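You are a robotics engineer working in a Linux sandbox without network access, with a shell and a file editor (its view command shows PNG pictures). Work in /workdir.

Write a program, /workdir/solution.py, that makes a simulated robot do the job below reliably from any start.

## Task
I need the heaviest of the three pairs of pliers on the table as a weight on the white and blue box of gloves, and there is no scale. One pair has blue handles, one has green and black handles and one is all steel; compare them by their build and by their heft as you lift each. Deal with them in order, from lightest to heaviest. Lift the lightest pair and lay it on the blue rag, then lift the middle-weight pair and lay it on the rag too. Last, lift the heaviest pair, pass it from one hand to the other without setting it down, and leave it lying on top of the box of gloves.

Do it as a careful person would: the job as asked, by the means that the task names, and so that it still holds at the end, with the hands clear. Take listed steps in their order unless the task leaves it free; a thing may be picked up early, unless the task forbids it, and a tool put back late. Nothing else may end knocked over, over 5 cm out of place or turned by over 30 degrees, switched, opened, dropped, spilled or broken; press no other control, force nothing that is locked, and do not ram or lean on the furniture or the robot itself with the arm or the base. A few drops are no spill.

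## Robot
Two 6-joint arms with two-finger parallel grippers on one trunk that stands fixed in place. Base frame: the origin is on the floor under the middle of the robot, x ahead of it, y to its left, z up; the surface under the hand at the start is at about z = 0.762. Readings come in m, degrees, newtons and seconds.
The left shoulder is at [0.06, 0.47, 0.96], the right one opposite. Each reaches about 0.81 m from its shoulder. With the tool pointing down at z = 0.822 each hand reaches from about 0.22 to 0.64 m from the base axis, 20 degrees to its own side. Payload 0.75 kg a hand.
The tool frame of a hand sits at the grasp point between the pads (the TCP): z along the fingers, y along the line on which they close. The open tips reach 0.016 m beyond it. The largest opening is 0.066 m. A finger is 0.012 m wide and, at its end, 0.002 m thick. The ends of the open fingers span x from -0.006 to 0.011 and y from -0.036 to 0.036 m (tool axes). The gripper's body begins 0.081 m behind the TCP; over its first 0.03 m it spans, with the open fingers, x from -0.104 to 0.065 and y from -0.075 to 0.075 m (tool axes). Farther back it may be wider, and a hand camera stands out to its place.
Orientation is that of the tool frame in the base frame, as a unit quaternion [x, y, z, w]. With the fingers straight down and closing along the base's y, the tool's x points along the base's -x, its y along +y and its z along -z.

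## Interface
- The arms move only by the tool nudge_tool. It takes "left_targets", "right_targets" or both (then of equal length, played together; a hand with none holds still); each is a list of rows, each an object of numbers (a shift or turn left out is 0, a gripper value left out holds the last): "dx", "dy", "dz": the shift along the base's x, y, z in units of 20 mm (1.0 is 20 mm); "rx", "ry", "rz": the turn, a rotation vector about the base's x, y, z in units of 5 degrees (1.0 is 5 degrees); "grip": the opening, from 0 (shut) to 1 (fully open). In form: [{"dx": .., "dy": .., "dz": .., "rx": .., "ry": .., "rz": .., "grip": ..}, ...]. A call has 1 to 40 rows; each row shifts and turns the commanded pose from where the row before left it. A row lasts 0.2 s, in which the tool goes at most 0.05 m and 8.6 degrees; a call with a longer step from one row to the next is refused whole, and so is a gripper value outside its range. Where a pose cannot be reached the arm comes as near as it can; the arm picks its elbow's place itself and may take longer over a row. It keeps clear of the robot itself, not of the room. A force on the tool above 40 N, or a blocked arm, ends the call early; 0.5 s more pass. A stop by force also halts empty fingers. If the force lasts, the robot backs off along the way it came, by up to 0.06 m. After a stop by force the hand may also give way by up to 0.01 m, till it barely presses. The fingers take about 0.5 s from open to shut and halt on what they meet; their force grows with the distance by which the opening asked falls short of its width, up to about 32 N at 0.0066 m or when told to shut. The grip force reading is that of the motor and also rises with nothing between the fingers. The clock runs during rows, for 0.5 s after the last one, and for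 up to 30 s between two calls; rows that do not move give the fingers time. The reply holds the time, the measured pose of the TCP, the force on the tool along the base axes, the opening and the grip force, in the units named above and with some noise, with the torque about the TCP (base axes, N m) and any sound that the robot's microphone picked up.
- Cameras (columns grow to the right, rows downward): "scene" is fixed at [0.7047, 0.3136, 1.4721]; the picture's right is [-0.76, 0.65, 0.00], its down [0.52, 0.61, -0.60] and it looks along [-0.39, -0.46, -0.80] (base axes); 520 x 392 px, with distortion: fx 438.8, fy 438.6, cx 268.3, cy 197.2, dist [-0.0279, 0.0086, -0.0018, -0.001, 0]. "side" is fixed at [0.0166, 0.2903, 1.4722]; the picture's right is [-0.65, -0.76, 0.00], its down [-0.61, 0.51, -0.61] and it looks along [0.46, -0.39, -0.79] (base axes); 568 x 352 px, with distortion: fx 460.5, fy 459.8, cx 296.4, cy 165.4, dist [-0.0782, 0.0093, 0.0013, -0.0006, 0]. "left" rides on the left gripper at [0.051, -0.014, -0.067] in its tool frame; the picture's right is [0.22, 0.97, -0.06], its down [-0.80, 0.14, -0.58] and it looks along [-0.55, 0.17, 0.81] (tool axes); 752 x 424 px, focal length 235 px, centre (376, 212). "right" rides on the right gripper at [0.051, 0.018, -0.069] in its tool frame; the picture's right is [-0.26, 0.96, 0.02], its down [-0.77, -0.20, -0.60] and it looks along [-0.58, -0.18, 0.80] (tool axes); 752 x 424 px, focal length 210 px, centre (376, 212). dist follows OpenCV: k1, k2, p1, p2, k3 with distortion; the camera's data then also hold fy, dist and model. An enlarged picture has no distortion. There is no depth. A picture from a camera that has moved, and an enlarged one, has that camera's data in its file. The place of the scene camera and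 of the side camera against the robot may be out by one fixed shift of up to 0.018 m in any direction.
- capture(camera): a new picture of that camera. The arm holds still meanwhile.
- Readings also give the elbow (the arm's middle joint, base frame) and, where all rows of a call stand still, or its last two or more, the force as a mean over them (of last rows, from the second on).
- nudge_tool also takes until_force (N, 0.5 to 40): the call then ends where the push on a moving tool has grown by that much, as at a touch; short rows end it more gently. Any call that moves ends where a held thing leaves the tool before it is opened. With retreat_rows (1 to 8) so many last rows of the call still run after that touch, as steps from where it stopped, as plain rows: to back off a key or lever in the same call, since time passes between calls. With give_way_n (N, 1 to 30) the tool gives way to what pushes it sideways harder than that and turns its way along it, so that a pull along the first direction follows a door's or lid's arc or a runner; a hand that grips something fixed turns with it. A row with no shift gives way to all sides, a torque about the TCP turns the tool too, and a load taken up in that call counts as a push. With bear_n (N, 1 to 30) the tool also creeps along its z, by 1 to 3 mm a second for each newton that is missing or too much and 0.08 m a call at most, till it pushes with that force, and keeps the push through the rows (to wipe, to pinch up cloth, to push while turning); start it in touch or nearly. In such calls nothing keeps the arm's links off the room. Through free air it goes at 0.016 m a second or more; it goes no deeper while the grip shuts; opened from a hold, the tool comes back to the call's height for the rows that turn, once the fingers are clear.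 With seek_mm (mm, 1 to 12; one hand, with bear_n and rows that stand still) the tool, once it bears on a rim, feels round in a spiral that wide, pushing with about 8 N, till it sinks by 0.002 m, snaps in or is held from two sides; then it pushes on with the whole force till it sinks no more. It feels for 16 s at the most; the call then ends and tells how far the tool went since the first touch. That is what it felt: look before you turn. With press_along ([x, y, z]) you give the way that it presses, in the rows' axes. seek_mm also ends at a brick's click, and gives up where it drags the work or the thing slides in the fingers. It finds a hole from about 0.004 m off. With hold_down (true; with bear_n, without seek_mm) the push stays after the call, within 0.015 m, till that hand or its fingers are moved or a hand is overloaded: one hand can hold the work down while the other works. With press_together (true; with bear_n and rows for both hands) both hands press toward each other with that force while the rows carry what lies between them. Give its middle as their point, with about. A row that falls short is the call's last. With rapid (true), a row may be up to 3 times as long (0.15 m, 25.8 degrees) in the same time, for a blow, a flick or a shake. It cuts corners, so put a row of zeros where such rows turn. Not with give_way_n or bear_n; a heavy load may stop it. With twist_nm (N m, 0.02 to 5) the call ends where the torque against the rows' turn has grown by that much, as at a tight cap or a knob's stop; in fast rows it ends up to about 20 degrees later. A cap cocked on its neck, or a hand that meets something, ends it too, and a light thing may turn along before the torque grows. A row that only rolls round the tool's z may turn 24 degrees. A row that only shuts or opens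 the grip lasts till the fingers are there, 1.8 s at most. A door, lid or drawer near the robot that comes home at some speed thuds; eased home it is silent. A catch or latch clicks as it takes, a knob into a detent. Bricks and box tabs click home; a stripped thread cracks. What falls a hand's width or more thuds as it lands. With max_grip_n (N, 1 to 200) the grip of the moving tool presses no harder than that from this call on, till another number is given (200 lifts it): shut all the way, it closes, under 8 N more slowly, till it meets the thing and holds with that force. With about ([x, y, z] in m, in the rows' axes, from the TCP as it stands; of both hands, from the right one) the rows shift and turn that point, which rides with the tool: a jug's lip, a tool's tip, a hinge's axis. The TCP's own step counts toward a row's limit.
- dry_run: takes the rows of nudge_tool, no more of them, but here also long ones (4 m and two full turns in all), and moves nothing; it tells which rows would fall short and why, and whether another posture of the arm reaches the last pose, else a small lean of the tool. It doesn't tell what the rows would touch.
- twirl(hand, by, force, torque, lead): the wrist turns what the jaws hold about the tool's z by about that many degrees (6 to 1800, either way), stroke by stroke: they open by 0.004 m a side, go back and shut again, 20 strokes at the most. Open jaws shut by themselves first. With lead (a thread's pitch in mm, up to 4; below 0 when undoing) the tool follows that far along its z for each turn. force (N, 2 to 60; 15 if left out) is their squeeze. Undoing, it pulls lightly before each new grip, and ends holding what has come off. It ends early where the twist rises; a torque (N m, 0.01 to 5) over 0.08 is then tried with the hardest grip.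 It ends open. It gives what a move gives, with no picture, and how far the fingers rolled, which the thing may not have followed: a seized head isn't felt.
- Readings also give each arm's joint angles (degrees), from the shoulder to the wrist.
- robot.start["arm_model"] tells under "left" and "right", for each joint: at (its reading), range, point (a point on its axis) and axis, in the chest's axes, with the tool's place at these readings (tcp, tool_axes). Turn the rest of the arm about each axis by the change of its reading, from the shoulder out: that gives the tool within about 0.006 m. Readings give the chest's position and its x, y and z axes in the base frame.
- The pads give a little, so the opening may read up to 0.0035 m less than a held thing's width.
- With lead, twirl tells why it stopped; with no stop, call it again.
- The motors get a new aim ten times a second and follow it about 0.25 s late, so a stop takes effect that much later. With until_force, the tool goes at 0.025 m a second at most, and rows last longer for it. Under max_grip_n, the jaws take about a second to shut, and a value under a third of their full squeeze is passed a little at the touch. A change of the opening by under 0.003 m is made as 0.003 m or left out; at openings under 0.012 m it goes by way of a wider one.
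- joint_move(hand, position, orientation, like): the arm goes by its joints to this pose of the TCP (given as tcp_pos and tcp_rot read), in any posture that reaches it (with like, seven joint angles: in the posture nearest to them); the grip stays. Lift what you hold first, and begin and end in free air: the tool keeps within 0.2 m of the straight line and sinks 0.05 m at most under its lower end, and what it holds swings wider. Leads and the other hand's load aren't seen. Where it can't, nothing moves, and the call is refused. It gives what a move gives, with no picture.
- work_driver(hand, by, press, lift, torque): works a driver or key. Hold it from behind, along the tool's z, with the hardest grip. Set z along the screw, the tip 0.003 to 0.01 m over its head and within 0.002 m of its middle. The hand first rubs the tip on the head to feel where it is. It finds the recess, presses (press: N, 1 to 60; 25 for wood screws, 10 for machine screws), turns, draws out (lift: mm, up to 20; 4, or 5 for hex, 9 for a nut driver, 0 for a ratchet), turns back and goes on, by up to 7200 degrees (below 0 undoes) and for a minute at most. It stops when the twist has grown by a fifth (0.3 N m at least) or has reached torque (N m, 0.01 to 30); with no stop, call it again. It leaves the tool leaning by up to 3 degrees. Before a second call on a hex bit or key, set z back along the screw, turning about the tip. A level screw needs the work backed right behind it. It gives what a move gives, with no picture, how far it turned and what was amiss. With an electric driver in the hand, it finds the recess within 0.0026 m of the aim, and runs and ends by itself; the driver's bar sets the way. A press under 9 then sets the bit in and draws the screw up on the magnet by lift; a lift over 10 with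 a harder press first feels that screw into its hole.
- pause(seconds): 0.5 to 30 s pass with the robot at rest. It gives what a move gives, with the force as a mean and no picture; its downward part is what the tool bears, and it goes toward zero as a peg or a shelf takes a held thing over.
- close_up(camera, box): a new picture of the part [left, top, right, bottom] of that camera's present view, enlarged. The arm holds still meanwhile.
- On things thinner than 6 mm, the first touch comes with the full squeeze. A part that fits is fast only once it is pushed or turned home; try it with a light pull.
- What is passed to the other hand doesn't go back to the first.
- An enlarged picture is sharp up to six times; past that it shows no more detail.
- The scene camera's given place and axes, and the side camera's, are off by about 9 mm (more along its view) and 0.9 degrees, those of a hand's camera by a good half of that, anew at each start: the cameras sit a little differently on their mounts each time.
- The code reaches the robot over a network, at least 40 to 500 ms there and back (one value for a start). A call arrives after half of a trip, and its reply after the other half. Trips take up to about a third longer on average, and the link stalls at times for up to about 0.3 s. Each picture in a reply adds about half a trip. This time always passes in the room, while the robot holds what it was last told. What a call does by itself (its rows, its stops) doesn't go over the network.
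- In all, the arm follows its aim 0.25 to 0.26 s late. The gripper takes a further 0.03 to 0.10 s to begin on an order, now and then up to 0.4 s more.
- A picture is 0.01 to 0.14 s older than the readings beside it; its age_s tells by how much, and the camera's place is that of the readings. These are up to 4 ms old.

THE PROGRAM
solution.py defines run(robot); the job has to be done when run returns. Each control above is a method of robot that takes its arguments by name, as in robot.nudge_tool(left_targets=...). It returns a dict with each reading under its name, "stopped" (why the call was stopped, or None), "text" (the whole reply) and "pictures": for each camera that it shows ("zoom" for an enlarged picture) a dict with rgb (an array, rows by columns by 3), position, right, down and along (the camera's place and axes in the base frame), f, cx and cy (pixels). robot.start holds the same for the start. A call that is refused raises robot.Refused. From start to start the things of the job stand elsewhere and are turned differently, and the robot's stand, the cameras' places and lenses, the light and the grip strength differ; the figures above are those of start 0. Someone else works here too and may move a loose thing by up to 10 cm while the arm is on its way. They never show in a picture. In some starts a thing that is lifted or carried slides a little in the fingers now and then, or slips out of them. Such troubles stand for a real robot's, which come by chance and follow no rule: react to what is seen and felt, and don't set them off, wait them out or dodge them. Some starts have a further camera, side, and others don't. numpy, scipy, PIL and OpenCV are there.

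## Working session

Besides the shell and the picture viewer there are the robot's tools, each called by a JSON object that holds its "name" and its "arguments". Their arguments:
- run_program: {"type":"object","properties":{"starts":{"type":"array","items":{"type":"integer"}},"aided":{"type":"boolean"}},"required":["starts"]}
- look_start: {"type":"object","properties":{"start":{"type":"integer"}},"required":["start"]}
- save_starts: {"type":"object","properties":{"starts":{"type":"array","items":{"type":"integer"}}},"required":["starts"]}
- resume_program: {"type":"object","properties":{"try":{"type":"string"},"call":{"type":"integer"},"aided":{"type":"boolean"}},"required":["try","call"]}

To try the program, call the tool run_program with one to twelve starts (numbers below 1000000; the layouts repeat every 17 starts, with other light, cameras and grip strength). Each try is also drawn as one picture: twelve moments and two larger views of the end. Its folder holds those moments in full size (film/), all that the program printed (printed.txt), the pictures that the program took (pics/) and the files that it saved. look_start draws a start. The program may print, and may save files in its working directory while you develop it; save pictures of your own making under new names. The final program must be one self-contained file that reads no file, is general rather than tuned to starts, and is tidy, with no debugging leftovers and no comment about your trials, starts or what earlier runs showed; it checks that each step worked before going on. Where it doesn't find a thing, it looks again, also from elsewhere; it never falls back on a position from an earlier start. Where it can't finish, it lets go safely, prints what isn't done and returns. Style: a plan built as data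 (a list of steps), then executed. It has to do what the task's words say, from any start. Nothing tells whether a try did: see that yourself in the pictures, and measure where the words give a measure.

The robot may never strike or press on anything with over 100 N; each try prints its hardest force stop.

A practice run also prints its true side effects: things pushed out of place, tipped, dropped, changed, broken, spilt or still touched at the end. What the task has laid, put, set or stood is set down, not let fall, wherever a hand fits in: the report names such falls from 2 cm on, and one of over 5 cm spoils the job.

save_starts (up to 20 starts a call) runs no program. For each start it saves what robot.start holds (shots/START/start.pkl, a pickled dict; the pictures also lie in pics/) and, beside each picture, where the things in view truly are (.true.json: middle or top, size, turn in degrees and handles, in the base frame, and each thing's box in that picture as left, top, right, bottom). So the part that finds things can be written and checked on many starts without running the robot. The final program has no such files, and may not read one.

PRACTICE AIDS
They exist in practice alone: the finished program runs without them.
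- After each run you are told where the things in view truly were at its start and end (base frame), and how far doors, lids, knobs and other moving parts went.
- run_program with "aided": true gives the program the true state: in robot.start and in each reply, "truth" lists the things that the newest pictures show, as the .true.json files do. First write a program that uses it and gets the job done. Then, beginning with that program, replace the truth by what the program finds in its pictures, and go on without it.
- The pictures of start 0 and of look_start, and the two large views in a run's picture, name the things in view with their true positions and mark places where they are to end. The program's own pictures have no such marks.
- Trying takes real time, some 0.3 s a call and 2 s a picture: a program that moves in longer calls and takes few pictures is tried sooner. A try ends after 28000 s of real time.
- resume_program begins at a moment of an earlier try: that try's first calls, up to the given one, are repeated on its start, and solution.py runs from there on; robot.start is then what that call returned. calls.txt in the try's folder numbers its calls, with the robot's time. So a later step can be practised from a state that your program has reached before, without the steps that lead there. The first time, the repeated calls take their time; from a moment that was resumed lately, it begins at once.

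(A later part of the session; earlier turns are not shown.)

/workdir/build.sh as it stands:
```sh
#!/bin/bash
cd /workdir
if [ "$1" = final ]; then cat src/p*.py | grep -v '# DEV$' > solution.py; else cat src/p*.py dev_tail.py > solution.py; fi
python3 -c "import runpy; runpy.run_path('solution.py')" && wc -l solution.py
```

```bash
cd /workdir && ./build.sh final >/dev/null; grep -v "heft\|settle\|viewpoint" runs/020_start110/dev.txt | cut -c1-190
```

```text
[13]    cands [(1.06, 0.99), (0.09, 0.92), (0.03, 0.89)]
[13] calibrated left [ 0.      0.      0.     -2.8311  0.1915 -1.0231] 0.7748791156784883
[24]    cands [(0.99, 1.0), (0.1, 1.0), (0.12, 1.0)]
[24] calibrated right [-0.1047 18.4045  3.6359 -1.1491 -2.6058  0.6478] 0.7748791156784883
[28]    cands [(1.09, 1.0), (0.36, 1.0), (0.11, 0.99)]
[28]    align scene [-16.1739  -6.1927 -18.716 ]
[29]    cands [(0.09, 1.0), (0.08, 1.0), (0.09, 1.0)]
[29]    align side [0. 0. 0.]
[31]    cands [(1.03, 0.56), (0.74, 0.58), (0.47, 0.62)]
[31]    cands [(0.48, 0.73), (0.47, 0.77), (0.22, 0.93)]
[31]    cands [(1.07, 1.0), (0.85, 1.0), (0.79, 1.0)]
[31]    cands [(0.82, 1.0), (1.09, 1.0), (0.59, 1.0)]
[31]    cands [(1.07, 1.0), (1.09, 1.0)]
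[31]    note box of gloves [ 0.3    -0.0557  0.7749] -145 size 0.873 hinge 0 m 1.09 sh 1.00
[31]    bystander orange 0.57 [0.6037 0.2981]
[31]    bystander yellow 0.46 [0.7318 0.0535]
[32]    find blue-handled pliers 1.06 [0.4218 0.0727 0.7787]
[32]    note blue-handled pliers [0.4298 0.0927 0.7749] -112 size 0.969 hinge 0 m 1.06 sh 1.00
[32]    find green-and-black pliers 1.05 [0.3072 0.071  0.7794]
[32]    note green-and-black pliers [0.2884 0.0524 0.7749] 45 size 0.982 hinge 0 m 1.05 sh 1.00
[32]    find all-steel pliers 0.49 [ 0.2424 -0.0742  0.7826]
[33]    find all-steel pliers 0.62 [ 0.315  -0.0731  0.7828]
[36]    find all-steel pliers 0.56 [ 0.3752 -0.043   0.7831]
[42]    find all-steel pliers 0.76 [0.5944 0.0343 0.782 ]
[42]    note all-steel pliers [0.6024 0.0023 0.7749] 111 size 0.892 hinge -6 m 0.76 sh 1.00
[42] Done: find the things.
[42] From lightest to heaviest by build: blue-handled pliers, green-and-black pliers, all-steel pliers
[42] Done: compare the pliers by their build.
[42]    take blue-handled pliers 0.02 ('left', 'at 30,-0 lean -12 cant 0 half 0 spare 24 camx 1.0')
[55]    look ('blue-handled pliers', 0) (array([ 6.5,  5.4, -7.8,  0. ,  0. ,  1.7]), 'hinge 0 m 1.08 sh 1.00')
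[57]    look ('blue-handled pliers', 0) (array([ 0.7,  0.8,  0.1,  0. ,  0. , -0.5]), 'hinge 0 m 1.06 sh 1.00')
[57]    note blue-handled pliers [0.4294 0.0929 0.7749] -111 size 0.969 hinge 0 m 1.06 sh 1.00
[57]    error left [-3.1491  8.9567  7.7415]
[68]    feel [12.3 10.2  8.   4.  -0.1 -2.8 -5.4 -5.5 -5.4 -5.4] [-0.6 -0.   5.4  0.2  0.1  0.1] [-14.8  18.2  16.5]
[70]    clasp 0.0261 0.0256 33.3
[74]    cands [(1.06, 0.86)]
[74]    look ('blue-handled pliers', 0) (array([ 1.2,  0.5,  3.2, -2.8, -2.2,  0. ]), 'hinge 0 m 1.06 sh 0.86')
[78] Heft of the blue-handled pliers: about 1.6 N, which fits their build.
[78] Done: lift the lightest pliers.
[79]    cands [(1.05, 0.86)]
[79]    look ('blue-handled pliers', 0) (array([ 1.2,  0.6,  3.7, -2.5, -1.4, -0.1]), 'hinge 0 m 1.05 sh 0.86')
[79]    route 5 0.034 [0.3695 0.0834 0.8591] [0.4263 0.2327 0.8677] elbow [ 57.  57. 102.]
[82]    cands [(1.06, 0.87)]
[82]    look ('blue-handled pliers', 0) (array([ 0.7,  0.5,  2.5,  2.8, -0.4,  0.1]), 'hinge 0 m 1.06 sh 0.87')
[82]    route 5 0.041 [0.3695 0.2321 0.8591] [0.3696 0.2327 0.8628] elbow [102. 102. 102.]
[84]    cands [(1.17, 0.45)]
[84]    look ('blue rag', 0) (array([-5.1,  2.6, -0. ,  0. ,  0. ,  1.5]), 'hinge 0 m 1.17 sh 0.45')
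[86]    cands [(1.19, 0.38)]
[86]    look ('blue rag', 0) (array([ 0.5, -0.2, -0. ,  0. ,  0. ,  0. ]), 'hinge 0 m 1.19 sh 0.38')
[86]    note blue rag [0.4011 0.2271 0.7749] 7 size 0.970 hinge 0 m 1.19 sh 0.38
[86]    error left [ 1.6139  6.9947 12.1248]
[96]    feel [15.  11.8  9.4  5.8  3.   0.  -1.2 -1.7 -2.  -2.2] [-1.9  1.3  2.2  0.4  0.5  0. ] [-9.1  8.8 17. ]
[97]    note blue-handled pliers [0.3664 0.2443 0.7801] -77 size 0.969 hinge 0 m 1.06 sh 1.00
[102]    cands [(1.11, 0.6)]
[102]    look ('blue rag', 0) (array([-7. , -0.5, -0. ,  0. ,  0. , -2.6]), 'hinge 0 m 1.11 sh 0.60')
[102]    note blue rag [0.4011 0.2271 0.7749] 4 size 0.970 hinge 0 m 1.11 sh 0.60
[102]    error left [ 8.5038  8.3169 13.3282]
[102]    look ('blue-handled pliers', 0) (array([-1.7,  3.4,  2.1,  0. ,  0. , -0.2]), 'hinge 1 m 0.99 sh 1.00')
[102]    note blue-handled pliers [0.3694 0.2468 0.7822] -77 size 0.969 hinge 1 m 0.99 sh 1.00
[102]    rests blue-handled pliers 0.04966375834601783 0.006211901604876169
[102] Done: lay the lightest pliers on the rag.
[102]    take green-and-black pliers 2.76 ('left', 'at 35,0 lean -37 cant 0 half 0 spare 24 camx -0.8')
[110]    look ('green-and-black pliers', 0) (array([-0. , -2.3, -1.2,  0. ,  0. , -2.2]), 'hinge 0 m 1.11 sh 1.00')
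[112]    look ('green-and-black pliers', 0) (array([ 5. , -2. ,  4.8,  0. ,  0. , -0.2]), 'hinge 0 m 1.07 sh 1.00')
[112]    note green-and-black pliers [0.2876 0.0532 0.7749] 42 size 0.982 hinge 0 m 1.07 sh 1.00
[112]    error left [1.9426 8.0865 9.7843]
[122]    feel [14.9  9.7  7.7  3.3  0.5 -2.  -1.8 -1.7 -2. ] [-1.   0.5  2.   0.5 -0.6 -0.9] [ 6.3  0.9 18.8]
[124]    clasp 0.0308 0.0301 33.1
[128]    cands [(1.09, 0.81)]
[128]    look ('green-and-black pliers', 0) (array([-1.2, -0.5,  3.3, -5.4, -0.8,  1.3]), 'hinge 0 m 1.09 sh 0.81')
[132] Heft of the green-and-black pliers: about 1.6 N, which fits their build.
[132] Done: lift the middle-weight pliers.
[133]    cands [(1.09, 0.81)]
[133]    look ('green-and-black pliers', 0) (array([-1.2, -0.5,  3.3, -5.4, -1. ,  1.3]), 'hinge 0 m 1.09 sh 0.81')
[133]    route 5 0.009 [0.3543 0.1172 0.8469] [0.4321 0.2964 0.8523] elbow [ 78.  78. 102.]
[136]    cands [(1.07, 0.81)]
[136]    look ('green-and-black pliers', 0) (array([-1.4, -0.6,  3.4, -7.4, -0.8,  1.3]), 'hinge 0 m 1.07 sh 0.81')
[136]    route 5 0.018 [0.432  0.2956 0.8469] [0.4321 0.2964 0.8478] elbow [102. 102. 102.]
[138]    cands [(1.05, 0.46)]
[138]    look ('blue rag', 0) (array([-14.7,  -3.8,  -0. ,   0. ,   0. ,  -2.1]), 'hinge 0 m 1.05 sh 0.46')
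[141]    cands [(1.01, 0.37)]
[141]    look ('blue rag', 0) (array([ 1.4, -5.7, -0. ,  0. ,  0. , -1.2]), 'hinge 0 m 1.01 sh 0.37')
[141]    note blue rag [0.4011 0.2271 0.7749] 1 size 0.970 hinge 0 m 1.01 sh 0.37
[141]    error left [14.6898 18.5976 10.7844]
[151]    feel [15.  12.3 10.   8.   3.5  1.1 -0.2 -0.8 -1.2 -1.1] [-2.6  1.6  1.1  0.5  0.6 -0.1] [-0.9  2.5 15.1]
[152]    note green-and-black pliers [0.4305 0.2105 0.7819] 86 size 0.982 hinge 0 m 1.07 sh 1.00
[157]    cands [(0.97, 0.59)]
[157]    look ('blue rag', 0) (array([-5.4,  7.8, -0. ,  0. ,  0. ,  1. ]), 'hinge 0 m 0.97 sh 0.59')
[157]    note blue rag [0.4011 0.2271 0.7749] 2 size 0.970 hinge 0 m 0.97 sh 0.59
[157]    error left [20.2621 10.8355 10.9206]
[157]    look ('green-and-black pliers', 0) (array([-3.9,  2.8,  2.9,  0. ,  0. ,  2.1]), 'hinge 0 m 0.96 sh 1.00')
[157]    note green-and-black pliers [0.4284 0.2067 0.7848] 88 size 0.982 hinge 0 m 0.96 sh 1.00
[157]    rests green-and-black pliers 0.04803985007187932 0.00962127427227133
[157] Done: lay the middle-weight pliers on the rag.
[157]    take all-steel pliers 4.02 ('left', 'at 22,20 lean -37 cant 0 half 1 spare 24 camx -0.6')
[168]    cands [(0.76, 0.89), (0.68, 0.97), (0.66, 0.97), (0.75, 0.94), (0.62, 0.98), (0.62, 0.97), (0.63, 0.96)]
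[168]    look ('all-steel pliers', 0) (array([-13.8, -23. ,  -1.1,   0. ,   0. ,   2.2]), 'hinge -6 m 0.76 sh 0.89')
[168]    error left [20.2621 10.8355 10.9206]
[168] While trying to lift the heaviest pliers: the all-steel pliers did not show in the expected place.
[171]    find all-steel pliers 1.08 [0.6017 0.0271 0.7827]
[171]    note all-steel pliers [ 0.6087 -0.007   0.7749] 109 size 0.979 hinge 0 m 1.08 sh 1.00
[171]    find blue-handled pliers 0.42 [0.4135 0.2302 0.7788]
[171]    find green-and-black pliers 1.31 [0.42   0.2359 0.7894]
[171]    note green-and-black pliers [0.4205 0.2095 0.7848] 91 size 0.982 hinge 0 m 1.01 sh 0.84
[171]    take all-steel pliers 4.2 ('left', 'at 23,23 lean -37 cant 0 half 1 spare 24 camx -0.6')
[178]    cands [(0.72, 0.97), (0.75, 0.97), (0.79, 0.96), (0.74, 0.97), (0.76, 0.97), (0.76, 0.97), (0.76, 0.97)]
[178]    look ('all-steel pliers', 0) (array([ -7.6, -29.7, -19.8,   0. ,   0. ,   5. ]), 'hinge -5 m 0.79 sh 0.96')
[178]    note all-steel pliers [ 0.643  -0.0045  0.7749] 114 size 0.979 hinge -5 m 0.79 sh 0.96
[178]    error left [20.2621 10.8355 10.9206]
[178] While trying to lift the heaviest pliers: the all-steel pliers did not show in the expected place.
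[180]    take all-steel pliers 5.6 ('left', 'at 33,30 lean -37 cant 10 half 1 spare 24 camx -0.6')
[188]    look ('all-steel pliers', 0) (array([-0.4,  6.6, -3.2,  0. ,  0. , -3. ]), 'hinge -0 m 1.13 sh 0.99')
[190]    look ('all-steel pliers', 0) (array([-0.3, -0.3, -2.2,  0. ,  0. , -0.2]), 'hinge 0 m 1.16 sh 0.98')
[190]    note all-steel pliers [ 0.6404 -0.004   0.7749] 111 size 0.979 hinge 0 m 1.16 sh 0.98
[190]    error left [25.7179 14.1101 16.3679]
[202]    feel [19.1 16.3 15.1 11.9  8.1  5.1  3.2  1.1  0.5  0.4  0.2] [-1.4  1.3 -0.2  0.2  0.6  0.1] [ 8.2 -7.6 11.4]
[204]    clasp 0.0152 0.0137 32.5
[208]    cands [(1.16, 0.83)]
[208]    look ('all-steel pliers', 0) (array([ 4.5, -1.6,  4.2, -1.9, -4.9,  4.9]), 'hinge -0 m 1.16 sh 0.83')
[212] Heft of the all-steel pliers: about 2.7 N, which fits their build.
[212] Done: lift the heaviest pliers.
[213]    cands [(1.17, 0.83)]
[213]    look ('all-steel pliers', 0) (array([ 4.6, -1.5,  4.1, -2.3, -4. ,  4.9]), 'hinge 0 m 1.17 sh 0.83')
[213]    meeting 1.67 (array([0.3665, 0.0805, 0.9719]), array([ 0.1263, -0.9807, -0.1493]), 'at 20,20 lean -12 cant 0 half 1 spare 20 camx -0.8')
[213]    route 5 0.001 [0.3665 0.0435 0.859 ] [0.5626 0.0805 0.9719] elbow [ 61.  60. 116.]
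[218]    cands [(1.03, 0.83)]
[218]    look ('all-steel pliers', 0) (array([ 4.8, -1.1,  2.4, -0.4, -3.4,  4.5]), 'hinge 0 m 1.03 sh 0.83')
[223]    cands [(0.92, 1.0), (0.91, 1.0), (0.9, 1.0), (0.9, 1.0), (0.9, 1.0), (0.91, 1.0), (0.91, 1.0)]
[223]    look ('all-steel pliers', 1) (array([ 1. ,  3.9, -9.7,  0.7,  2.2,  1. ]), 'hinge -1 m 0.92 sh 1.00')
[225]    cands [(0.81, 0.99), (0.81, 0.99), (0.82, 0.99), (0.81, 0.99), (0.65, 0.99), (0.65, 0.99), (0.65, 0.99)]
[225]    look ('all-steel pliers', 1) (array([-0.9,  1. , -1.7,  1.7,  0.7, -0.1]), 'hinge 0 m 0.81 sh 0.99')
[229]    clasp 0.0144 0.0147 32.7
[231] Done: pass the heaviest pliers to the other hand.
[232]    cands [(0.8, 0.87)]
[232]    look ('all-steel pliers', 1) (array([ 1. , -0.3, -0.3,  0.2,  0.3,  1.8]), 'hinge 0 m 0.80 sh 0.87')
[235]    route 5 0.023 [ 0.281  -0.0313  0.9079] [0.3079 0.0641 0.9541] elbow [70. 48. 51.]
[240]    cands [(0.9, 0.86)]
[240]    look ('all-steel pliers', 1) (array([ 0.3, -0.2, -0.6,  0.4, -0.6,  1.3]), 'hinge -0 m 0.90 sh 0.86')
[240]    route 5 0.042 [ 0.2805 -0.0315  0.9069] [ 0.281  -0.0313  0.9079] elbow [51. 51. 51.]
[242]    cands [(0.62, 0.64)]
[242]    look ('box of gloves', 0) None
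[242]    route 5 0.047 [ 0.216  -0.0279  0.9121] [ 0.2728 -0.0047  0.9372] elbow [51. 48. 48.]
[244]    cands [(0.63, 0.76)]
[244]    look ('box of gloves', 0) None
[244]    route 5 0.065 [ 0.2343 -0.046   0.9372] [ 0.3497 -0.0081  0.9375] elbow [47. 35. 35.]
[247]    cands [(0.49, 0.39)]
[247]    look ('box of gloves', 0) None
[247]    route 5 0.074 [ 0.2668 -0.0774  0.9394] [ 0.3458 -0.0468  0.9693] elbow [36. 36. 61.]
[250]    cands [(0.62, 0.54)]
[250]    look ('box of gloves', 0) None
[250]    error right [-0.1047 18.4045  3.6359]
[250] While trying to lay the heaviest pliers on the box of gloves: the box of gloves did not show in the expected place.
[253]    find blue-handled pliers 0.3 [0.3741 0.2258 0.7859]
[253]    find green-and-black pliers 0.47 [ 0.3098 -0.2254  0.7793]
[253]    find box of gloves 1.52 [ 0.3632 -0.1121  0.8409]
[253]    note box of gloves [ 0.3632 -0.1121  0.7749] 34 size 1.000 hinge 0 m 1.52 sh 1.00
[254]    cands [(0.91, 0.87)]
[254]    look ('all-steel pliers', 1) (array([-1.1, -1.1, -8. ,  1.8,  0.7,  1.9]), 'hinge 0 m 0.91 sh 0.87')
[254]    route 5 0.045 [ 0.2697 -0.132   0.9233] [ 0.3847 -0.0787  0.9683] elbow [61. 61. 82.]
[256] While trying to lay the heaviest pliers on the box of gloves: the pliers slipped out of the right hand.
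[259]    find blue-handled pliers 0.3 [0.3741 0.2258 0.7859]
[259]    find green-and-black pliers 0.53 [ 0.4482 -0.2503  0.779 ]
[259]    find all-steel pliers 0.75 [ 0.3222 -0.1523  0.8486]
[260]    find blue-handled pliers 0.51 [ 0.2873 -0.1137  0.8447]
[260]    find green-and-black pliers 0.56 [ 0.3477 -0.069   0.7792]
[260]    find all-steel pliers 0.87 [ 0.3247 -0.1718  0.8487]
[260]    note all-steel pliers [ 0.3234 -0.1368  0.8409] -96 size 0.984 hinge 0 m 0.87 sh 0.92
[260]    take all-steel pliers 0.18 ('right', 'at 21,-21 lean -12 cant 0 half -1 spare 24 camx 0.7')
[265]    cands [(0.81, 0.95), (0.8, 0.95), (0.7, 0.96), (0.81, 0.95), (0.48, 0.99), (0.45, 1.0), (0.47, 0.99)]
[265]    look ('all-steel pliers', 1) (array([-19.5,  -5.7,  -3.4,   0. ,   0. ,   1.2]), 'hinge -3 m 0.81 sh 0.95')
[268]    cands [(0.79, 0.8), (0.72, 0.8), (0.72, 0.82), (0.72, 0.82), (0.57, 0.89), (0.54, 0.89), (0.47, 0.87)]
[268]    look ('all-steel pliers', 1) (array([-0. ,  0.6,  1.5,  0. ,  0. , -0.9]), 'hinge -2 m 0.79 sh 0.80')
[268]    note all-steel pliers [ 0.3234 -0.1363  0.8409] -96 size 0.984 hinge -2 m 0.79 sh 0.80
[268]    error right [ 2.9795 -1.5911  5.5444]
[281]    feel [19.6 18.1 14.8 11.3  7.2  5.2  1.9 -0.5 -2.9 -3.4 -3.7 -4.3] [-0.3 -0.3  4.3 -0.3  0.5 -0.1] [ 2.5  2.7 23. ]
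[283]    clasp 0.0144 0.0133 33.4
[287]    cands [(0.88, 0.52)]
[287]    look ('all-steel pliers', 1) (array([-0. ,  0.8, -1.8, -0.6,  0.6,  0.1]), 'hinge 0 m 0.88 sh 0.52')
[288]    cands [(0.91, 0.52)]
[288]    look ('all-steel pliers', 1) (array([-0.1,  1. , -2.3, -1.3, -0. , -0.1]), 'hinge 0 m 0.91 sh 0.52')
[288]    route 5 0.042 [ 0.3181 -0.1397  0.9194] [ 0.3715 -0.0832  0.9203] elbow [70. 47. 47.]
[291]    cands [(0.88, 0.52)]
[291]    look ('all-steel pliers', 1) (array([-1.7,  1.5, -3.3, -1.2,  3. , -1.9]), 'hinge -0 m 0.88 sh 0.52')
[291]    route 5 0.045 [ 0.3715 -0.0834  0.9202] [ 0.3718 -0.0832  0.9203] elbow [47. 47. 47.]
[293]    cands [(1.27, 0.46)]
[293]    look ('box of gloves', 0) (array([ -5. , -14.9,   0. ,   0. ,   0. ,   0.5]), 'hinge 0 m 1.27 sh 0.46')
[296]    cands [(1.27, 0.45)]
[296]    look ('box of gloves', 0) (array([-5.3, -0.4,  0. ,  0. ,  0. , -1.2]), 'hinge 0 m 1.27 sh 0.45')
[296]    note box of gloves [ 0.3632 -0.1121  0.7749] 33 size 1.000 hinge 0 m 1.27 sh 0.45
[296]    error right [ 2.8904 16.9229  8.7949]
[309]    feel [17.8 14.4 17.6 18.  18.4 17.5 13.   8.6  7.8  4.7  3.9  3.2  2.9] [ 0.5 -0.2 -2.9 -0.  -0.1  0.1] [-5.3 -4.5 12. ]
[310]    note all-steel pliers [ 0.3833 -0.0847  0.8416] -135 size 0.984 hinge -2 m 0.79 sh 0.80
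[315]    cands [(0.96, 0.85)]
[315]    look ('box of gloves', 0) (array([ 4.5, -0.1,  0. ,  0. ,  0. ,  0.6]), 'hinge 0 m 0.96 sh 0.85')
[315]    note box of gloves [ 0.3632 -0.1121  0.7749] 34 size 1.000 hinge 0 m 0.96 sh 0.85
[315]    error right [-0.9186 14.5004  4.8997]
[315]    cands [(0.74, 0.99), (0.74, 0.99), (0.45, 1.0), (0.74, 0.99), (0.49, 1.0), (0.48, 1.0), (0.51, 1.0)]
[315]    look ('all-steel pliers', 1) (array([ 1.9,  0.2, -1.6,  0. ,  0. , -2.4]), 'hinge -3 m 0.74 sh 0.99')
[315]    note all-steel pliers [ 0.3836 -0.087   0.8401] -137 size 0.984 hinge -3 m 0.74 sh 0.99
[315]    rests all-steel pliers 0.060329302874505664 0.0070842681418059605
[315] Done: lay the heaviest pliers on the box of gloves.
[319]    find blue-handled pliers 1.39 [0.3682 0.2251 0.7859]
[319]    note blue-handled pliers [0.3641 0.2462 0.7822] -79 size 0.969 hinge 1 m 1.09 sh 1.00
[319]    find green-and-black pliers 1.32 [0.4204 0.2351 0.7894]
[319]    note green-and-black pliers [0.4207 0.2087 0.7848] 91 size 0.982 hinge 0 m 1.02 sh 1.00
[319]    find all-steel pliers 0.3 [ 0.3608 -0.1145  0.8479]
[319]    find blue rag 1.26 [0.3926 0.2287 0.7797]
[319]    note blue rag [0.3926 0.2287 0.7749] 4 size 0.970 hinge 0 m 0.96 sh 1.00
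[319]    find box of gloves 0.48 [0.291  0.2296 0.8362]
[320]    find all-steel pliers 1.08 [ 0.3594 -0.1132  0.8479]
[320]    note all-steel pliers [ 0.3821 -0.0857  0.8401] -137 size 0.984 hinge -3 m 0.78 sh 1.00
[320]    find box of gloves 1.46 [ 0.3624 -0.1115  0.8409]
[320]    note box of gloves [ 0.3624 -0.1115  0.7749] 34 size 1.000 hinge 0 m 1.16 sh 1.00
[320]    rests blue-handled pliers 0.05203934730871371 0.006211901604876169
[320]    rests green-and-black pliers 0.04849140485136756 0.00962127427227133
[320]    rests all-steel pliers 0.060762336496093146 0.0070842681418059605
[320] Done: take the hands clear and check the result.
[320] real s 870 cpu 138
```

```bash
cd /workdir && ls runs/020_start110/pics | grep png | head -24 | tr '\n' ' '; sed -n 1,360p src/p2_vision.py
```

```text
000_left.png 000_right.png 000_scene.png 000_side.png 001_scene.png 002_side.png 003_left.png 004_right.png 011_left.png 014_left.png 016_left.png 025_right.png 028_right.png 031_right.png 037_zoom.png 038_zoom.png 039_scene.png 040_side.png 041_zoom.png 042_zoom.png 047_left.png 056_right.png 073_left.png 076_left.png # ---------------------------------------------------------------- seeing

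GOOD_MATCH, CLEAR_MATCH = 0.66, 0.95


def blur(image, sigma):
    return cv2.GaussianBlur(image, (0, 0), sigma)


def sample(image, u, v):
    return cv2.remap(image, u.astype(np.float32), v.astype(np.float32), cv2.INTER_LINEAR)


def edge_field(image):
    """Edge strength against the surroundings, as a vector at twice the edge's angle."""
    soft = blur(np.sqrt(image + 0.03), 0.7)
    gx, gy = cv2.Scharr(soft, -1, 1, 0) / 32, cv2.Scharr(soft, -1, 0, 1) / 32
    xx, yy, xy = (gx * gx).mean(2), (gy * gy).mean(2), (gx * gy).mean(2)
    scale = np.sqrt((xx + yy + 1e-8) * (blur(xx + yy, 2.0) + 0.012 ** 2))
    return np.dstack([(yy - xx) / scale, -2 * xy / scale])


def colour_map(image, colour):
    """How much each pixel has the colour, 0 to 1, in a picture where the table is (1, 1, 1)."""
    r, g, b = np.moveaxis(blur(image, 0.8), -1, 0)
    blueness = (b - r) / (b + r + 0.15)
    cyan = (g - r) / np.maximum(b - r, 0.03)
    yellow = (g - b) / np.maximum(r - b, 0.03)
    recipes = {
        "dark": lambda: ramp((r + g + b) / 3, 0.6, 0.35),
        "blue": lambda: ramp(blueness, 0.04, 0.16),
        "navy": lambda: ramp(blueness, 0.1, 0.22) * ramp(cyan, 0.48, 0.3),
        "teal": lambda: ramp(blueness, 0.03, 0.1) * ramp(cyan, 0.25, 0.42) * ramp(r, 0.8, 0.65),
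        "green": lambda: ramp((g - np.maximum(r, b)) / (g + 0.15), 0.05, 0.16),
        "orange": lambda: ramp(-blueness, 0.25, 0.4) * ramp(yellow, 0.74, 0.66) * ramp(yellow, 0.1, 0.2),
        "yellow": lambda: ramp(-blueness, 0.12, 0.22) * ramp(yellow, 0.55, 0.68) * ramp(yellow, 1.3, 1.1),
    }
    return recipes[colour]().astype(np.float32)


class View:
    """A picture with its camera: x of the pose is the picture's right, y its down."""

    def __init__(self, picture, pose=None):
        self.lens = np.array([[picture["f"], 0, picture["cx"] - 0.5],
                              [0, picture.get("fy", picture["f"]), picture["cy"] - 0.5], [0, 0, 1]])
        self.pose = camera_pose(picture) if pose is None else pose
        rgb = np.asarray(picture["rgb"], np.float32)
        self.clear = np.ones(rgb.shape[:2], np.float32)
        if picture.get("dist") is not None:
            rgb = cv2.undistort(rgb, self.lens, np.asarray(picture["dist"], float))
        pixels = rgb[::4, ::4].reshape(-1, 3)
        palest = np.argsort(pixels.min(1))[int(0.85 * len(pixels)):int(0.97 * len(pixels))]
        self.image = rgb / np.maximum(pixels[palest].mean(0), 1)
        self.maps = {}

    @property
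    def eye(self):
        return self.pose[:3, 3]

    def project(self, points):
        """Pixel columns and rows of points; those behind the camera land far outside."""
        seen = (points - self.eye) @ (self.pose[:3, :3] @ self.lens.T)
        depth = np.maximum(seen[..., 2], 1e-4)
        return np.where(seen[..., 2] > 1e-4, seen[..., 0] / depth, -1e4), seen[..., 1] / depth

    def rays(self, pixels):
        return np.c_[pixels, np.ones(len(pixels))] @ inverse(self.lens).T @ self.pose[:3, :3].T

    def hide_hull(self, corners):
        """Marks what a convex body close to the camera covers."""
        local = carry(inverse(self.pose), corners)
        local[:, 2] = np.maximum(local[:, 2], 3 * MM)
        pixels = ((local / local[:, 2:]) @ self.lens.T)[:, :2]
        hull = cv2.convexHull(pixels.astype(np.int32))
        cv2.fillConvexPoly(self.clear, hull, 0)
        cv2.polylines(self.clear, [hull], True, 0, 8)

    def hide_balls(self, balls):
        depths = (balls[:, :3] - self.eye) @ self.pose[:3, 2]
        for u, v, radius, depth in zip(*self.project(balls[:, :3]), balls[:, 3], depths):
            if depth > 2 * radius:
                cv2.circle(self.clear, (int(u), int(v)), int(1.3 * radius * self.lens[0, 0] / depth) + 4, 0, -1)

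    def map(self, cue, smear=0):
        """The edge field or a colour's map, blurred by so many pixels."""
        if (cue, smear) not in self.maps:
            if smear:
                found = blur(self.map(cue), smear) * (np.hypot(1, smear / 2) ** 0.7 if cue == "edge" else 1)
            elif cue == "edge":
                found = edge_field(self.image) * self.clear[..., None]
            else:
                found = colour_map(self.image, cue) * self.clear
            self.maps[cue, smear] = found.astype(np.float32)
        return self.maps[cue, smear]


def camera_pose(picture):
    pose = np.eye(4)
    pose[:3] = np.c_[picture["right"], picture["down"], picture["along"], picture["position"]]
    return pose


class FixedCamera:
    """A camera that overlooks the table; its given place is corrected by a thing that a hand has seen."""

    def __init__(self, robot, name):
        self.robot, self.name = robot, name
        self.correction = shift()
        self.first = View(robot.start["pictures"][name])

    def whole_view(self):
        picture = self.robot.capture(camera=self.name)["pictures"][self.name]
        return View(picture, self.correction @ camera_pose(picture))

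    def view_of(self, centre, radius):
        """An enlarged view of a patch of the table, or None if it lies outside the picture."""
        rim = carry(inverse(self.correction), level_with(centre[2], circle(*centre[:2], radius)))
        pixels = np.clip(np.transpose(self.first.project(rim)), 0, self.first.clear.shape[::-1]).astype(int)
        if np.ptp(pixels, axis=0).min() < 50:
            return None
        box = [*pixels.min(0).tolist(), *pixels.max(0).tolist()]
        picture = self.robot.close_up(camera=self.name, box=box)["pictures"]["zoom"]
        return View(picture, self.correction @ camera_pose(picture))

    def align(self, name, known):
        view = self.view_of(known.middle, 0.18)
        seen = view and find_on_plane(name, [view], known.pose[:3, 3], 0.08)
        if seen:
            eye = known.middle + (view.eye - seen.middle) * np.sqrt(known.size / seen.size)
            self.correction = shift(*(eye - view.eye)) @ self.correction
        print('   align', self.name, self.correction[:3, 3] / MM)  # DEV
        return bool(seen)


def base_cue(cue):
    return "edge" if cue == "foot" else cue.removeprefix("no ")


def swung(points, halves, hinge):
    """Points of pliers whose handles have moved apart by the angle hinge (or by each of many)."""
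    flat = (points[:, 0] + 1j * points[:, 1]) * np.exp(0.5j * np.multiply.outer(hinge, halves))
    return np.stack([flat.real, flat.imag, np.broadcast_to(points[:, 2], flat.shape)], -1)


@dataclass
class Sighting:
    """Where a thing is, how well its drawing matches there and how much of it showed."""
    shape: Shape
    pose: np.ndarray
    size: float = 1.0
    hinge: float = 0.0
    match: float = 0.0
    shown: float = 0.0

    def balls(self):
        """The balls that fill it, in its own frame."""
        balls = self.shape.balls
        return np.c_[swung(balls, self.shape.ball_halves, self.hinge), balls[:, 3]] * self.size

    def balls_in_place(self):
        return placed(self.pose, self.balls())

    def own_middle(self):
        """The middle of its bulk, in its own frame."""
        balls = self.balls()
        if not len(balls):
            return UP * self.shape.level * self.size
        return np.average(balls[:, :3], 0, balls[:, 3] ** 3)

    @property
    def middle(self):
        return carry(self.pose, self.own_middle()[None])[0]

    @property
    def thickness(self):
        return self.shape.thickness * self.size

    def moved(self, by):
        return replace(self, pose=by @ self.pose)

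    def hinged(self, hinge, still_half):
        """The same pliers after one half has swung to this hinge angle."""
        return replace(self, hinge=hinge, pose=self.pose @ turn("z", still_half * (self.hinge - hinge) / 2))

    def laid_flat(self, z):
        place = shift(*self.middle[:2], z) @ turn("z", heading(self.pose))
        return replace(self, pose=place @ shift(*-self.own_middle()[:2]))

    def lies_like(self, other):
        """Whether it lies as another sighting of it does, but for the errors of the cameras."""
        turned = abs(heading(inverse(self.pose) @ other.pose)) + abs(self.hinge - other.hinge)
        play = 0.025 if self.shape.holds else 0.04
        return (length((self.middle - other.middle)[:2]) < play and turned < 14 * DEG
                and np.allclose(self.shape.balls, other.shape.balls))

    def from_behind(self):
        """The same pliers, described by the drawing of their other face."""
        return replace(self, shape=faces_of(self.shape)[-1],
                       pose=self.pose @ shift(z=self.thickness) @ turn("x", np.pi))


def placed(pose, balls):
    centres = carry(pose, balls[..., :3])
    return np.concatenate([centres, np.broadcast_to(balls[..., 3:], centres.shape[:-1] + (1,))], -1)


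def matches(shape, views, poses, sizes, hinges, smear=0.0):
    """How well the drawing matches the views at each pose, and the share of it that they show."""
    points = carry(poses, swung(shape.points, shape.halves, hinges) * sizes[:, None, None])
    tangents = swung(shape.tangents, shape.halves, hinges) @ np.swapaxes(poses[:, :3, :3], 1, 2)
    total, shown = np.zeros(len(poses)), np.zeros(len(poses))
    for cue, weight in shape.weights.items():
        spots, ways = points[:, shape.cues == cue], tangents[:, shape.cues == cue]
        found, seen, most = 0, 1e-6, 0
        for view in views:
            distance = length(spots[0].mean(0) - view.eye)
            pixels = smear * view.lens[0, 0] / distance
            u, v = view.project(spots)
            values = sample(view.map(base_cue(cue), 2 ** round(np.log2(pixels)) if pixels > 0.8 else 0), u, v)
            if base_cue(cue) == "edge":
                du, dv = np.subtract(view.project(spots + ways * MM), (u, v))
                values = (values[..., 0] * (du * du - dv * dv) + values[..., 1] * 2 * du * dv)
                values /= du * du + dv * dv + 1e-9
            if cue == "foot":
                outward = np.cross(ways, poses[:, None, :3, 2])
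                values *= 2 * (((view.eye - spots) * outward).sum(-1) > 0)
            share = sample(view.clear, u, v).mean(1)
            found = found + values.mean(1) / distance ** 2
            seen = seen + share / distance ** 2
            most = np.maximum(most, share)
        total += weight * found / seen * np.sqrt(np.minimum(1, most / 0.2))
        shown += most * spots.shape[1] / points.shape[1]
    return total, shown


def refine(start, views, slide=5 * MM, spin=4 * DEG, rise=0.0, tip=0.0, grow=0.0, swing=0.0, rounds=12):
    """The best match near a sighting. The arguments tell about how far each part may be off."""
    random = np.random.default_rng(0)
    doubt = np.array([slide, slide, rise, tip, tip, spin, grow, swing])
    centre = start.own_middle()
    sight = start.pose[:3, :3].T @ (np.mean([view.eye for view in views], 0) - start.middle)
    slant = sight[:2] / sight[2] if sight[2] > 0.4 * length(sight) else np.zeros(2)

    def varied(steps):
        x, y, z, about_x, about_y, about_z, larger, wider = (steps * doubt).T
        sizes = np.exp(larger)
        poses = (start.pose @ shift(centre[0] + x + z * slant[0], centre[1] + y + z * slant[1], z)
                 @ turn("x", about_x) @ turn("y", about_y) @ turn("z", about_z)
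                 @ shift(-centre[0] * sizes, -centre[1] * sizes))
        return poses, start.size * sizes, np.clip(start.hinge + wider, *start.shape.hinge)

    mean, spread = np.zeros(8), np.eye(8)
    for _ in range(rounds):
        steps = np.r_[[mean], random.multivariate_normal(mean, spread, 140)]
        smear = 0.4 * slide * np.sqrt(np.linalg.eigvalsh(spread[:2, :2])[0])
        scores = matches(start.shape, views, *varied(steps), smear)[0] - 0.003 * (steps ** 2).sum(1)
        best = steps[np.argsort(-scores)[:18]]
        spread = 0.3 * spread + 0.7 * np.cov(best.T) + 0.3 * np.outer(best.mean(0) - mean, best.mean(0) - mean)
        mean = best.mean(0)
    result = varied(mean[None])
    return Sighting(start.shape, *(column[0] for column in (*result, *matches(start.shape, views, *result))))


def search(like, views, frame, reach, trials, count):
    """Likely places of a thing on the plane z = 0 of a frame, up to reach from its origin.
    Each trial is a way that it may point and a hinge angle."""
    shape = like.shape
    cell = (2 if len(shape.balls) else 3) * MM
    rim = int(shape.radius * like.size / cell) + 4
    side = fft.next_fast_len(2 * (int(reach / cell) + rim), True)
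    marks = (np.arange(side) - side // 2) * cell
    x, y = np.meshgrid(marks, marks)
    plane = carry(frame, np.dstack([x, y, np.full_like(x, shape.level * like.size)]))
    colours = sorted({base_cue(cue) for cue in shape.weights} - {"edge"})
    layers, cover = np.zeros((side, side, 2 + len(colours)), np.float32), 1e-3
    for view in views:
        u, v = view.project(plane)
        top = sample(view.image, u, v)
        weight = cv2.erode(sample(view.clear, u, v), np.ones((5, 5))) / length(plane - view.eye) ** 4
        layers += np.dstack([edge_field(top)] + [colour_map(top, c) for c in colours]) * weight[..., None]
        cover = cover + weight
    spectrum = fft.rfft2(blur(layers / cover[..., None].astype(np.float32), 0.9), axes=(0, 1))

    best, which = np.full((side, side), -9.0), np.zeros((side, side), int)
    for index, (way, hinge) in enumerate(trials):
        points = carry(turn("z", way), swung(shape.points, shape.halves, hinge)) * like.size
        tx, ty, _ = carry(turn("z", way), swung(shape.tangents, shape.halves, hinge)).T
        columns, rows = np.rint(points[:, :2] / cell).astype(int).T
        stamp = np.zeros_like(layers)
        for cue, weight in shape.weights.items():
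            mine = shape.cues == cue
            if cue == "edge":
                values = {0: (tx * tx - ty * ty)[mine], 1: (2 * tx * ty)[mine]}
            else:
                values = {} if cue == "foot" else {2 + colours.index(base_cue(cue)): 1.0}
            for layer, value in values.items():
                np.add.at(stamp, (rows[mine], columns[mine], layer), value * weight / mine.sum())
        score = fft.irfft2((spectrum * fft.rfft2(stamp, axes=(0, 1)).conj()).sum(2), (side, side))
        which[score > best] = index
        best = np.maximum(best, score)
    best[np.maximum(abs(x), abs(y)) > reach] = -9
    peaks = np.argwhere((best == ndimage.maximum_filter(best, 7)) & (best > -9))
    found = []
    for row, column in sorted(peaks, key=lambda peak: -best[tuple(peak)])[:count]:
        way, hinge = trials[which[row, column]]
        pose = frame @ shift(marks[column], marks[row]) @ turn("z", way)
        found.append(Sighting(shape, pose, like.size, hinge, best[row, column]))
    return found


def surest(sightings, least_shown):
    """The best of the sightings, if any is good enough to be believed."""
    print('   cands', [(round(float(s.match), 2), round(float(s.shown), 2)) for s in sightings])  # DEV
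    best = max(sightings, key=lambda one: one.match * np.sqrt(one.shown), default=None)
    return best if best and best.match > GOOD_MATCH and best.shown > least_shown else None


def either_face(guess, improve):
    """The improved guess, or the same with the thing's other face up if that matches better."""
    seen = improve(guess)
    others = [improve(replace(seen, shape=face)) for face in faces_of(seen.shape)[1:] if seen.match > GOOD_MATCH]
    return max([seen, *others], key=lambda one: one.match)


def against_background(sighting, views):
    """Pliers, with their match lowered where the drawing also fits the ground around them."""
    around = shift(*circle(0, 0, 0.03).T) @ sighting.pose
    ones = np.ones(len(around))
    ground = matches(sighting.shape, views, around, sighting.size * ones, sighting.hinge * ones)[0].mean()
    return replace(sighting, match=sighting.match - max(0, ground - 0.15))


def sightings_on_plane(name, views, centre, reach):
    """Batches of possible sightings of a thing that lies at the height of the centre and up to reach from it."""
    ways = np.arange(0, 90 if name == RAG else 360, 8 if name in PLIERS else 6) * DEG
    limits = SHAPES[name][0].hinge
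    for hinges in ([0.0], limits.sum() * np.array([0.25, 0.5, 0.75, 1]))[:1 + limits.any()]:
        improve = partial(refine, views=views, grow=0.025, swing=3 * DEG * any(hinges))
        for shape in SHAPES[name]:
            guesses = search(Sighting(shape, shift()), views, shift(*centre), reach, list(product(ways, hinges)), 3)
            found = [either_face(guess, improve) for guess in guesses]
            yield [against_background(one, views) for one in found] if name in PLIERS else found


def find_on_plane(name, views, centre, reach):
    return surest(sum(sightings_on_plane(name, views, centre, reach), []), 0.7)


def find_support(like, view):
    """The rag or the box, seen from close by; or None. Too little of it shows to tell its height,
    and that part may fit as well when slid along an edge, so the expected place is preferred."""
    def merit(seen):
        return seen.match * seen.shown ** 0.25 - 0.12 * ramp(length(seen.middle - like.middle), 0, 0.04)

    trials = [(way, 0.0) for way in np.arange(-30, 31, 5) * DEG]
    guesses = [guess for z in (-10 * MM, 0, 10 * MM)
               for guess in search(like, [view], like.pose @ shift(z=z), 0.12, trials, 2)]
    best = max((refine(guess, [view], slide=6 * MM, rise=2.5 * MM, rounds=16) for guess in (like, *guesses)), key=merit)
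    return surest([best.moved(shift(z=like.middle[2] - best.middle[2]))], 0.12)
```

```bash
cd /workdir && sed -n 395,480p src/p2_vision.py; grep -n "BOX" -B1 -A8 src/p1_shapes.py | sed -n 1,70p
```

```text
    poses[:, :3, 3] += np.outer(slide, unit(np.cross(hand[:3, 1], like.pose[:3, 2])))
    match, shown = matches(like.shape, [view], poses, np.full(len(poses), like.size), hinge, smear=1.5 * MM)
    likeliest = np.argsort(-match * np.sqrt(shown) * face_shows(poses))[:4]
    unmoved, *others = (
        refine(guess, [view], slide=3 * MM, spin=3 * DEG, rise=3 * MM, tip=3 * DEG, swing=4 * DEG, rounds=18)
        for guess in (like, *(replace(like, pose=poses[i], hinge=hinge[i]) for i in likeliest)))
    better = [seen for seen in others if seen.match > unmoved.match + 0.08 and face_shows(seen.pose)]
    return surest([unmoved, *better], 0.2)


def common_spots(first, second, level):
    """Pixels in two views that show the same spots, and whether each spot is on the rag."""
    def texture(view):
        grey = blur(np.sqrt(view.image.mean(2)), 0.9)
        return np.clip(128 + 900 * (grey - blur(grey, 6)), 0, 255).astype(np.uint8)

    through_plane = np.eye(3) + np.outer(first.eye - second.eye, UP) / (level - first.eye[2])
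    warp = second.lens @ second.pose[:3, :3].T @ through_plane @ first.pose[:3, :3] @ inverse(first.lens)
    size, flags = first.clear.shape[::-1], cv2.WARP_INVERSE_MAP | cv2.INTER_LINEAR
    here, there = texture(first), cv2.warpPerspective(texture(second), warp, size, flags=flags)
    both = (first.clear * cv2.warpPerspective(second.clear, warp, size, flags=flags) > 0.99).astype(np.uint8)
    both = cv2.erode(both, np.ones((21, 21)), borderValue=0)
    cloth = cv2.erode(cloth_mask(first), np.ones((9, 9)))
    spots = [cv2.goodFeaturesToTrack(here, 150, 0.02, 6, mask=mask, blockSize=7)
             for mask in (both * cloth, both * (1 - cloth))]
    if spots[0] is None:
        return np.zeros((0, 2)), np.zeros((0, 2)), np.zeros(0, bool)
    spots = np.concatenate([some for some in spots if some is not None])
    moved, went, _ = cv2.calcOpticalFlowPyrLK(here, there, spots, None, winSize=(17, 17), maxLevel=2)
    back, came, _ = cv2.calcOpticalFlowPyrLK(there, here, moved, None, winSize=(17, 17), maxLevel=2)
    good = (went & came)[:, 0].astype(bool) & (length(back - spots)[:, 0] < 0.4)
    spots, moved = spots[good, 0], cv2.perspectiveTransform(moved, warp)[good, 0]
    return spots, moved, cloth[spots[:, 1].astype(int), spots[:, 0].astype(int)] > 0


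def cloth_mask(view):
    """The largest mottled blue patch of a picture that is ringed by the white table."""
    blue = (view.map("teal", 2) > 0.5).astype(np.uint8)
    blue = cv2.morphologyEx(ndimage.binary_fill_holes(blue).astype(np.uint8), cv2.MORPH_OPEN, np.ones((9, 9)))
    labels, count = ndimage.label(blue)
    pale = (view.image.min(2) > 0.7) & (view.clear > 0)

    def merit(label):
        patch = (labels == label).astype(np.uint8)
        ring = (cv2.dilate(patch, np.ones((25, 25))) > cv2.dilate(patch, np.ones((11, 11)))) & (view.clear > 0)
        return np.sqrt(patch.sum()) * (pale[ring].sum() / (ring.sum() + 1)) ** 3

    return (labels == max(range(1, count + 1), key=merit, default=-1)).astype(np.uint8)


def rough_rag(view, table):
    """The middle of the rag by its colour alone, or None."""
    rays = view.rays(np.argwhere(cloth_mask(view))[::7, ::-1])
    if len(rays) < 20 or rays[:, 2].max() > -0.1:
        return None
    points = view.eye + rays * (table - view.eye[2]) / rays[:, 2:]
    middle, sides, _ = cv2.minAreaRect(points[:, :2].astype(np.float32))
    return (*middle, table) if 0.06 < min(sides) and 0.11 < max(sides) < 0.26 and 0.2 < middle[0] < 0.8 else None


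def true_lean(views, level):
    """From views of the rag by one hand: the turn that its readings miss, and the rag's height."""
    pairs = [(i, j, *common_spots(views[i], views[j], level))
             for i in range(len(views)) for j in range(i + 1, len(views))]
    if sum(on_rag.sum() >= 8 for *_, on_rag in pairs) < 2:
        raise Trouble(f"the {RAG} did not show in enough views")

    def misfit(guess):
        wobble = guess[4:].reshape(-1, 6) * np.repeat([0.4 * MM, 0.1 * DEG], 3)
        turns = Rotation.from_rotvec(guess[:3] * DEG + wobble[:, 3:]).as_matrix()
        eyes = [view.eye + small[:3] for view, small in zip(views, wobble)]
        errors = []
        for i, j, here, there, on_rag in pairs:
            a, b = unit(views[i].rays(here)) @ turns[i].T, unit(views[j].rays(there)) @ turns[j].T
            spots = eyes[i] + a[on_rag] * (level + guess[3] * MM - eyes[i][2]) / a[on_rag, 2:]
            errors += [(unit(spots - eyes[j]) - b[on_rag]).ravel(),
                       (unit(np.cross(a, eyes[j] - eyes[i])) * b).sum(1)[~on_rag]]
        errors = np.concatenate(errors) * views[0].lens[0, 0] / 0.4
        return np.r_[np.sign(errors) * np.sqrt(np.log1p(errors ** 2)), guess[:3] / 4, guess[3] / 20, guess[4:]]

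    best = least_squares(misfit, np.zeros(4 + 6 * len(views)), diff_step=None, max_nfev=60).x
    return best[:3] * DEG, level + best[3] * MM


203-BLUE, GREEN, STEEL = "blue-handled pliers", "green-and-black pliers", "all-steel pliers"
204:RAG, BOX = "blue rag", "box of gloves"
205-PLIERS = (BLUE, GREEN, STEEL)
206-SHAPES = {
207-    BLUE: [small_pliers([(14.5, 5.8, 3.2), (22, 8, 3.6), (31, 9.5, 3.9), (42, 9.8, 3.9), (65.5, 9.2, 3.4)],
208-                        [(-29.5, 0), (-29, 1.5), (-18, 5), (-5, 6), (0, 6), (5, 3.5)], "navy")],
209-    GREEN: [small_pliers([(14.3, 7.3, 4), (22, 9, 4.4), (32, 10.5, 4.6), (43, 11, 4.6), (70.5, 10.3, 4.1)],
210-                         [(-32, 0), (-31.5, 1.7), (-18, 6), (-5, 7.3), (0, 7.4), (6, 4.5)], "dark", stripe)
211-            for stripe in ("green", None)],
212-    STEEL: [multitool(1), multitool(-1)],
213-    RAG: [rag()],
214:    BOX: [glove_box()],
215-}
216-FINGERS = open_fingers()
217-
218-
219-def faces_of(shape):
220-    """The drawings of the same thing: this one first, then that of its other face if it differs."""
221-    return sorted(next(shapes for shapes in SHAPES.values() if shape in shapes), key=lambda face: face is not shape)
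222-
```

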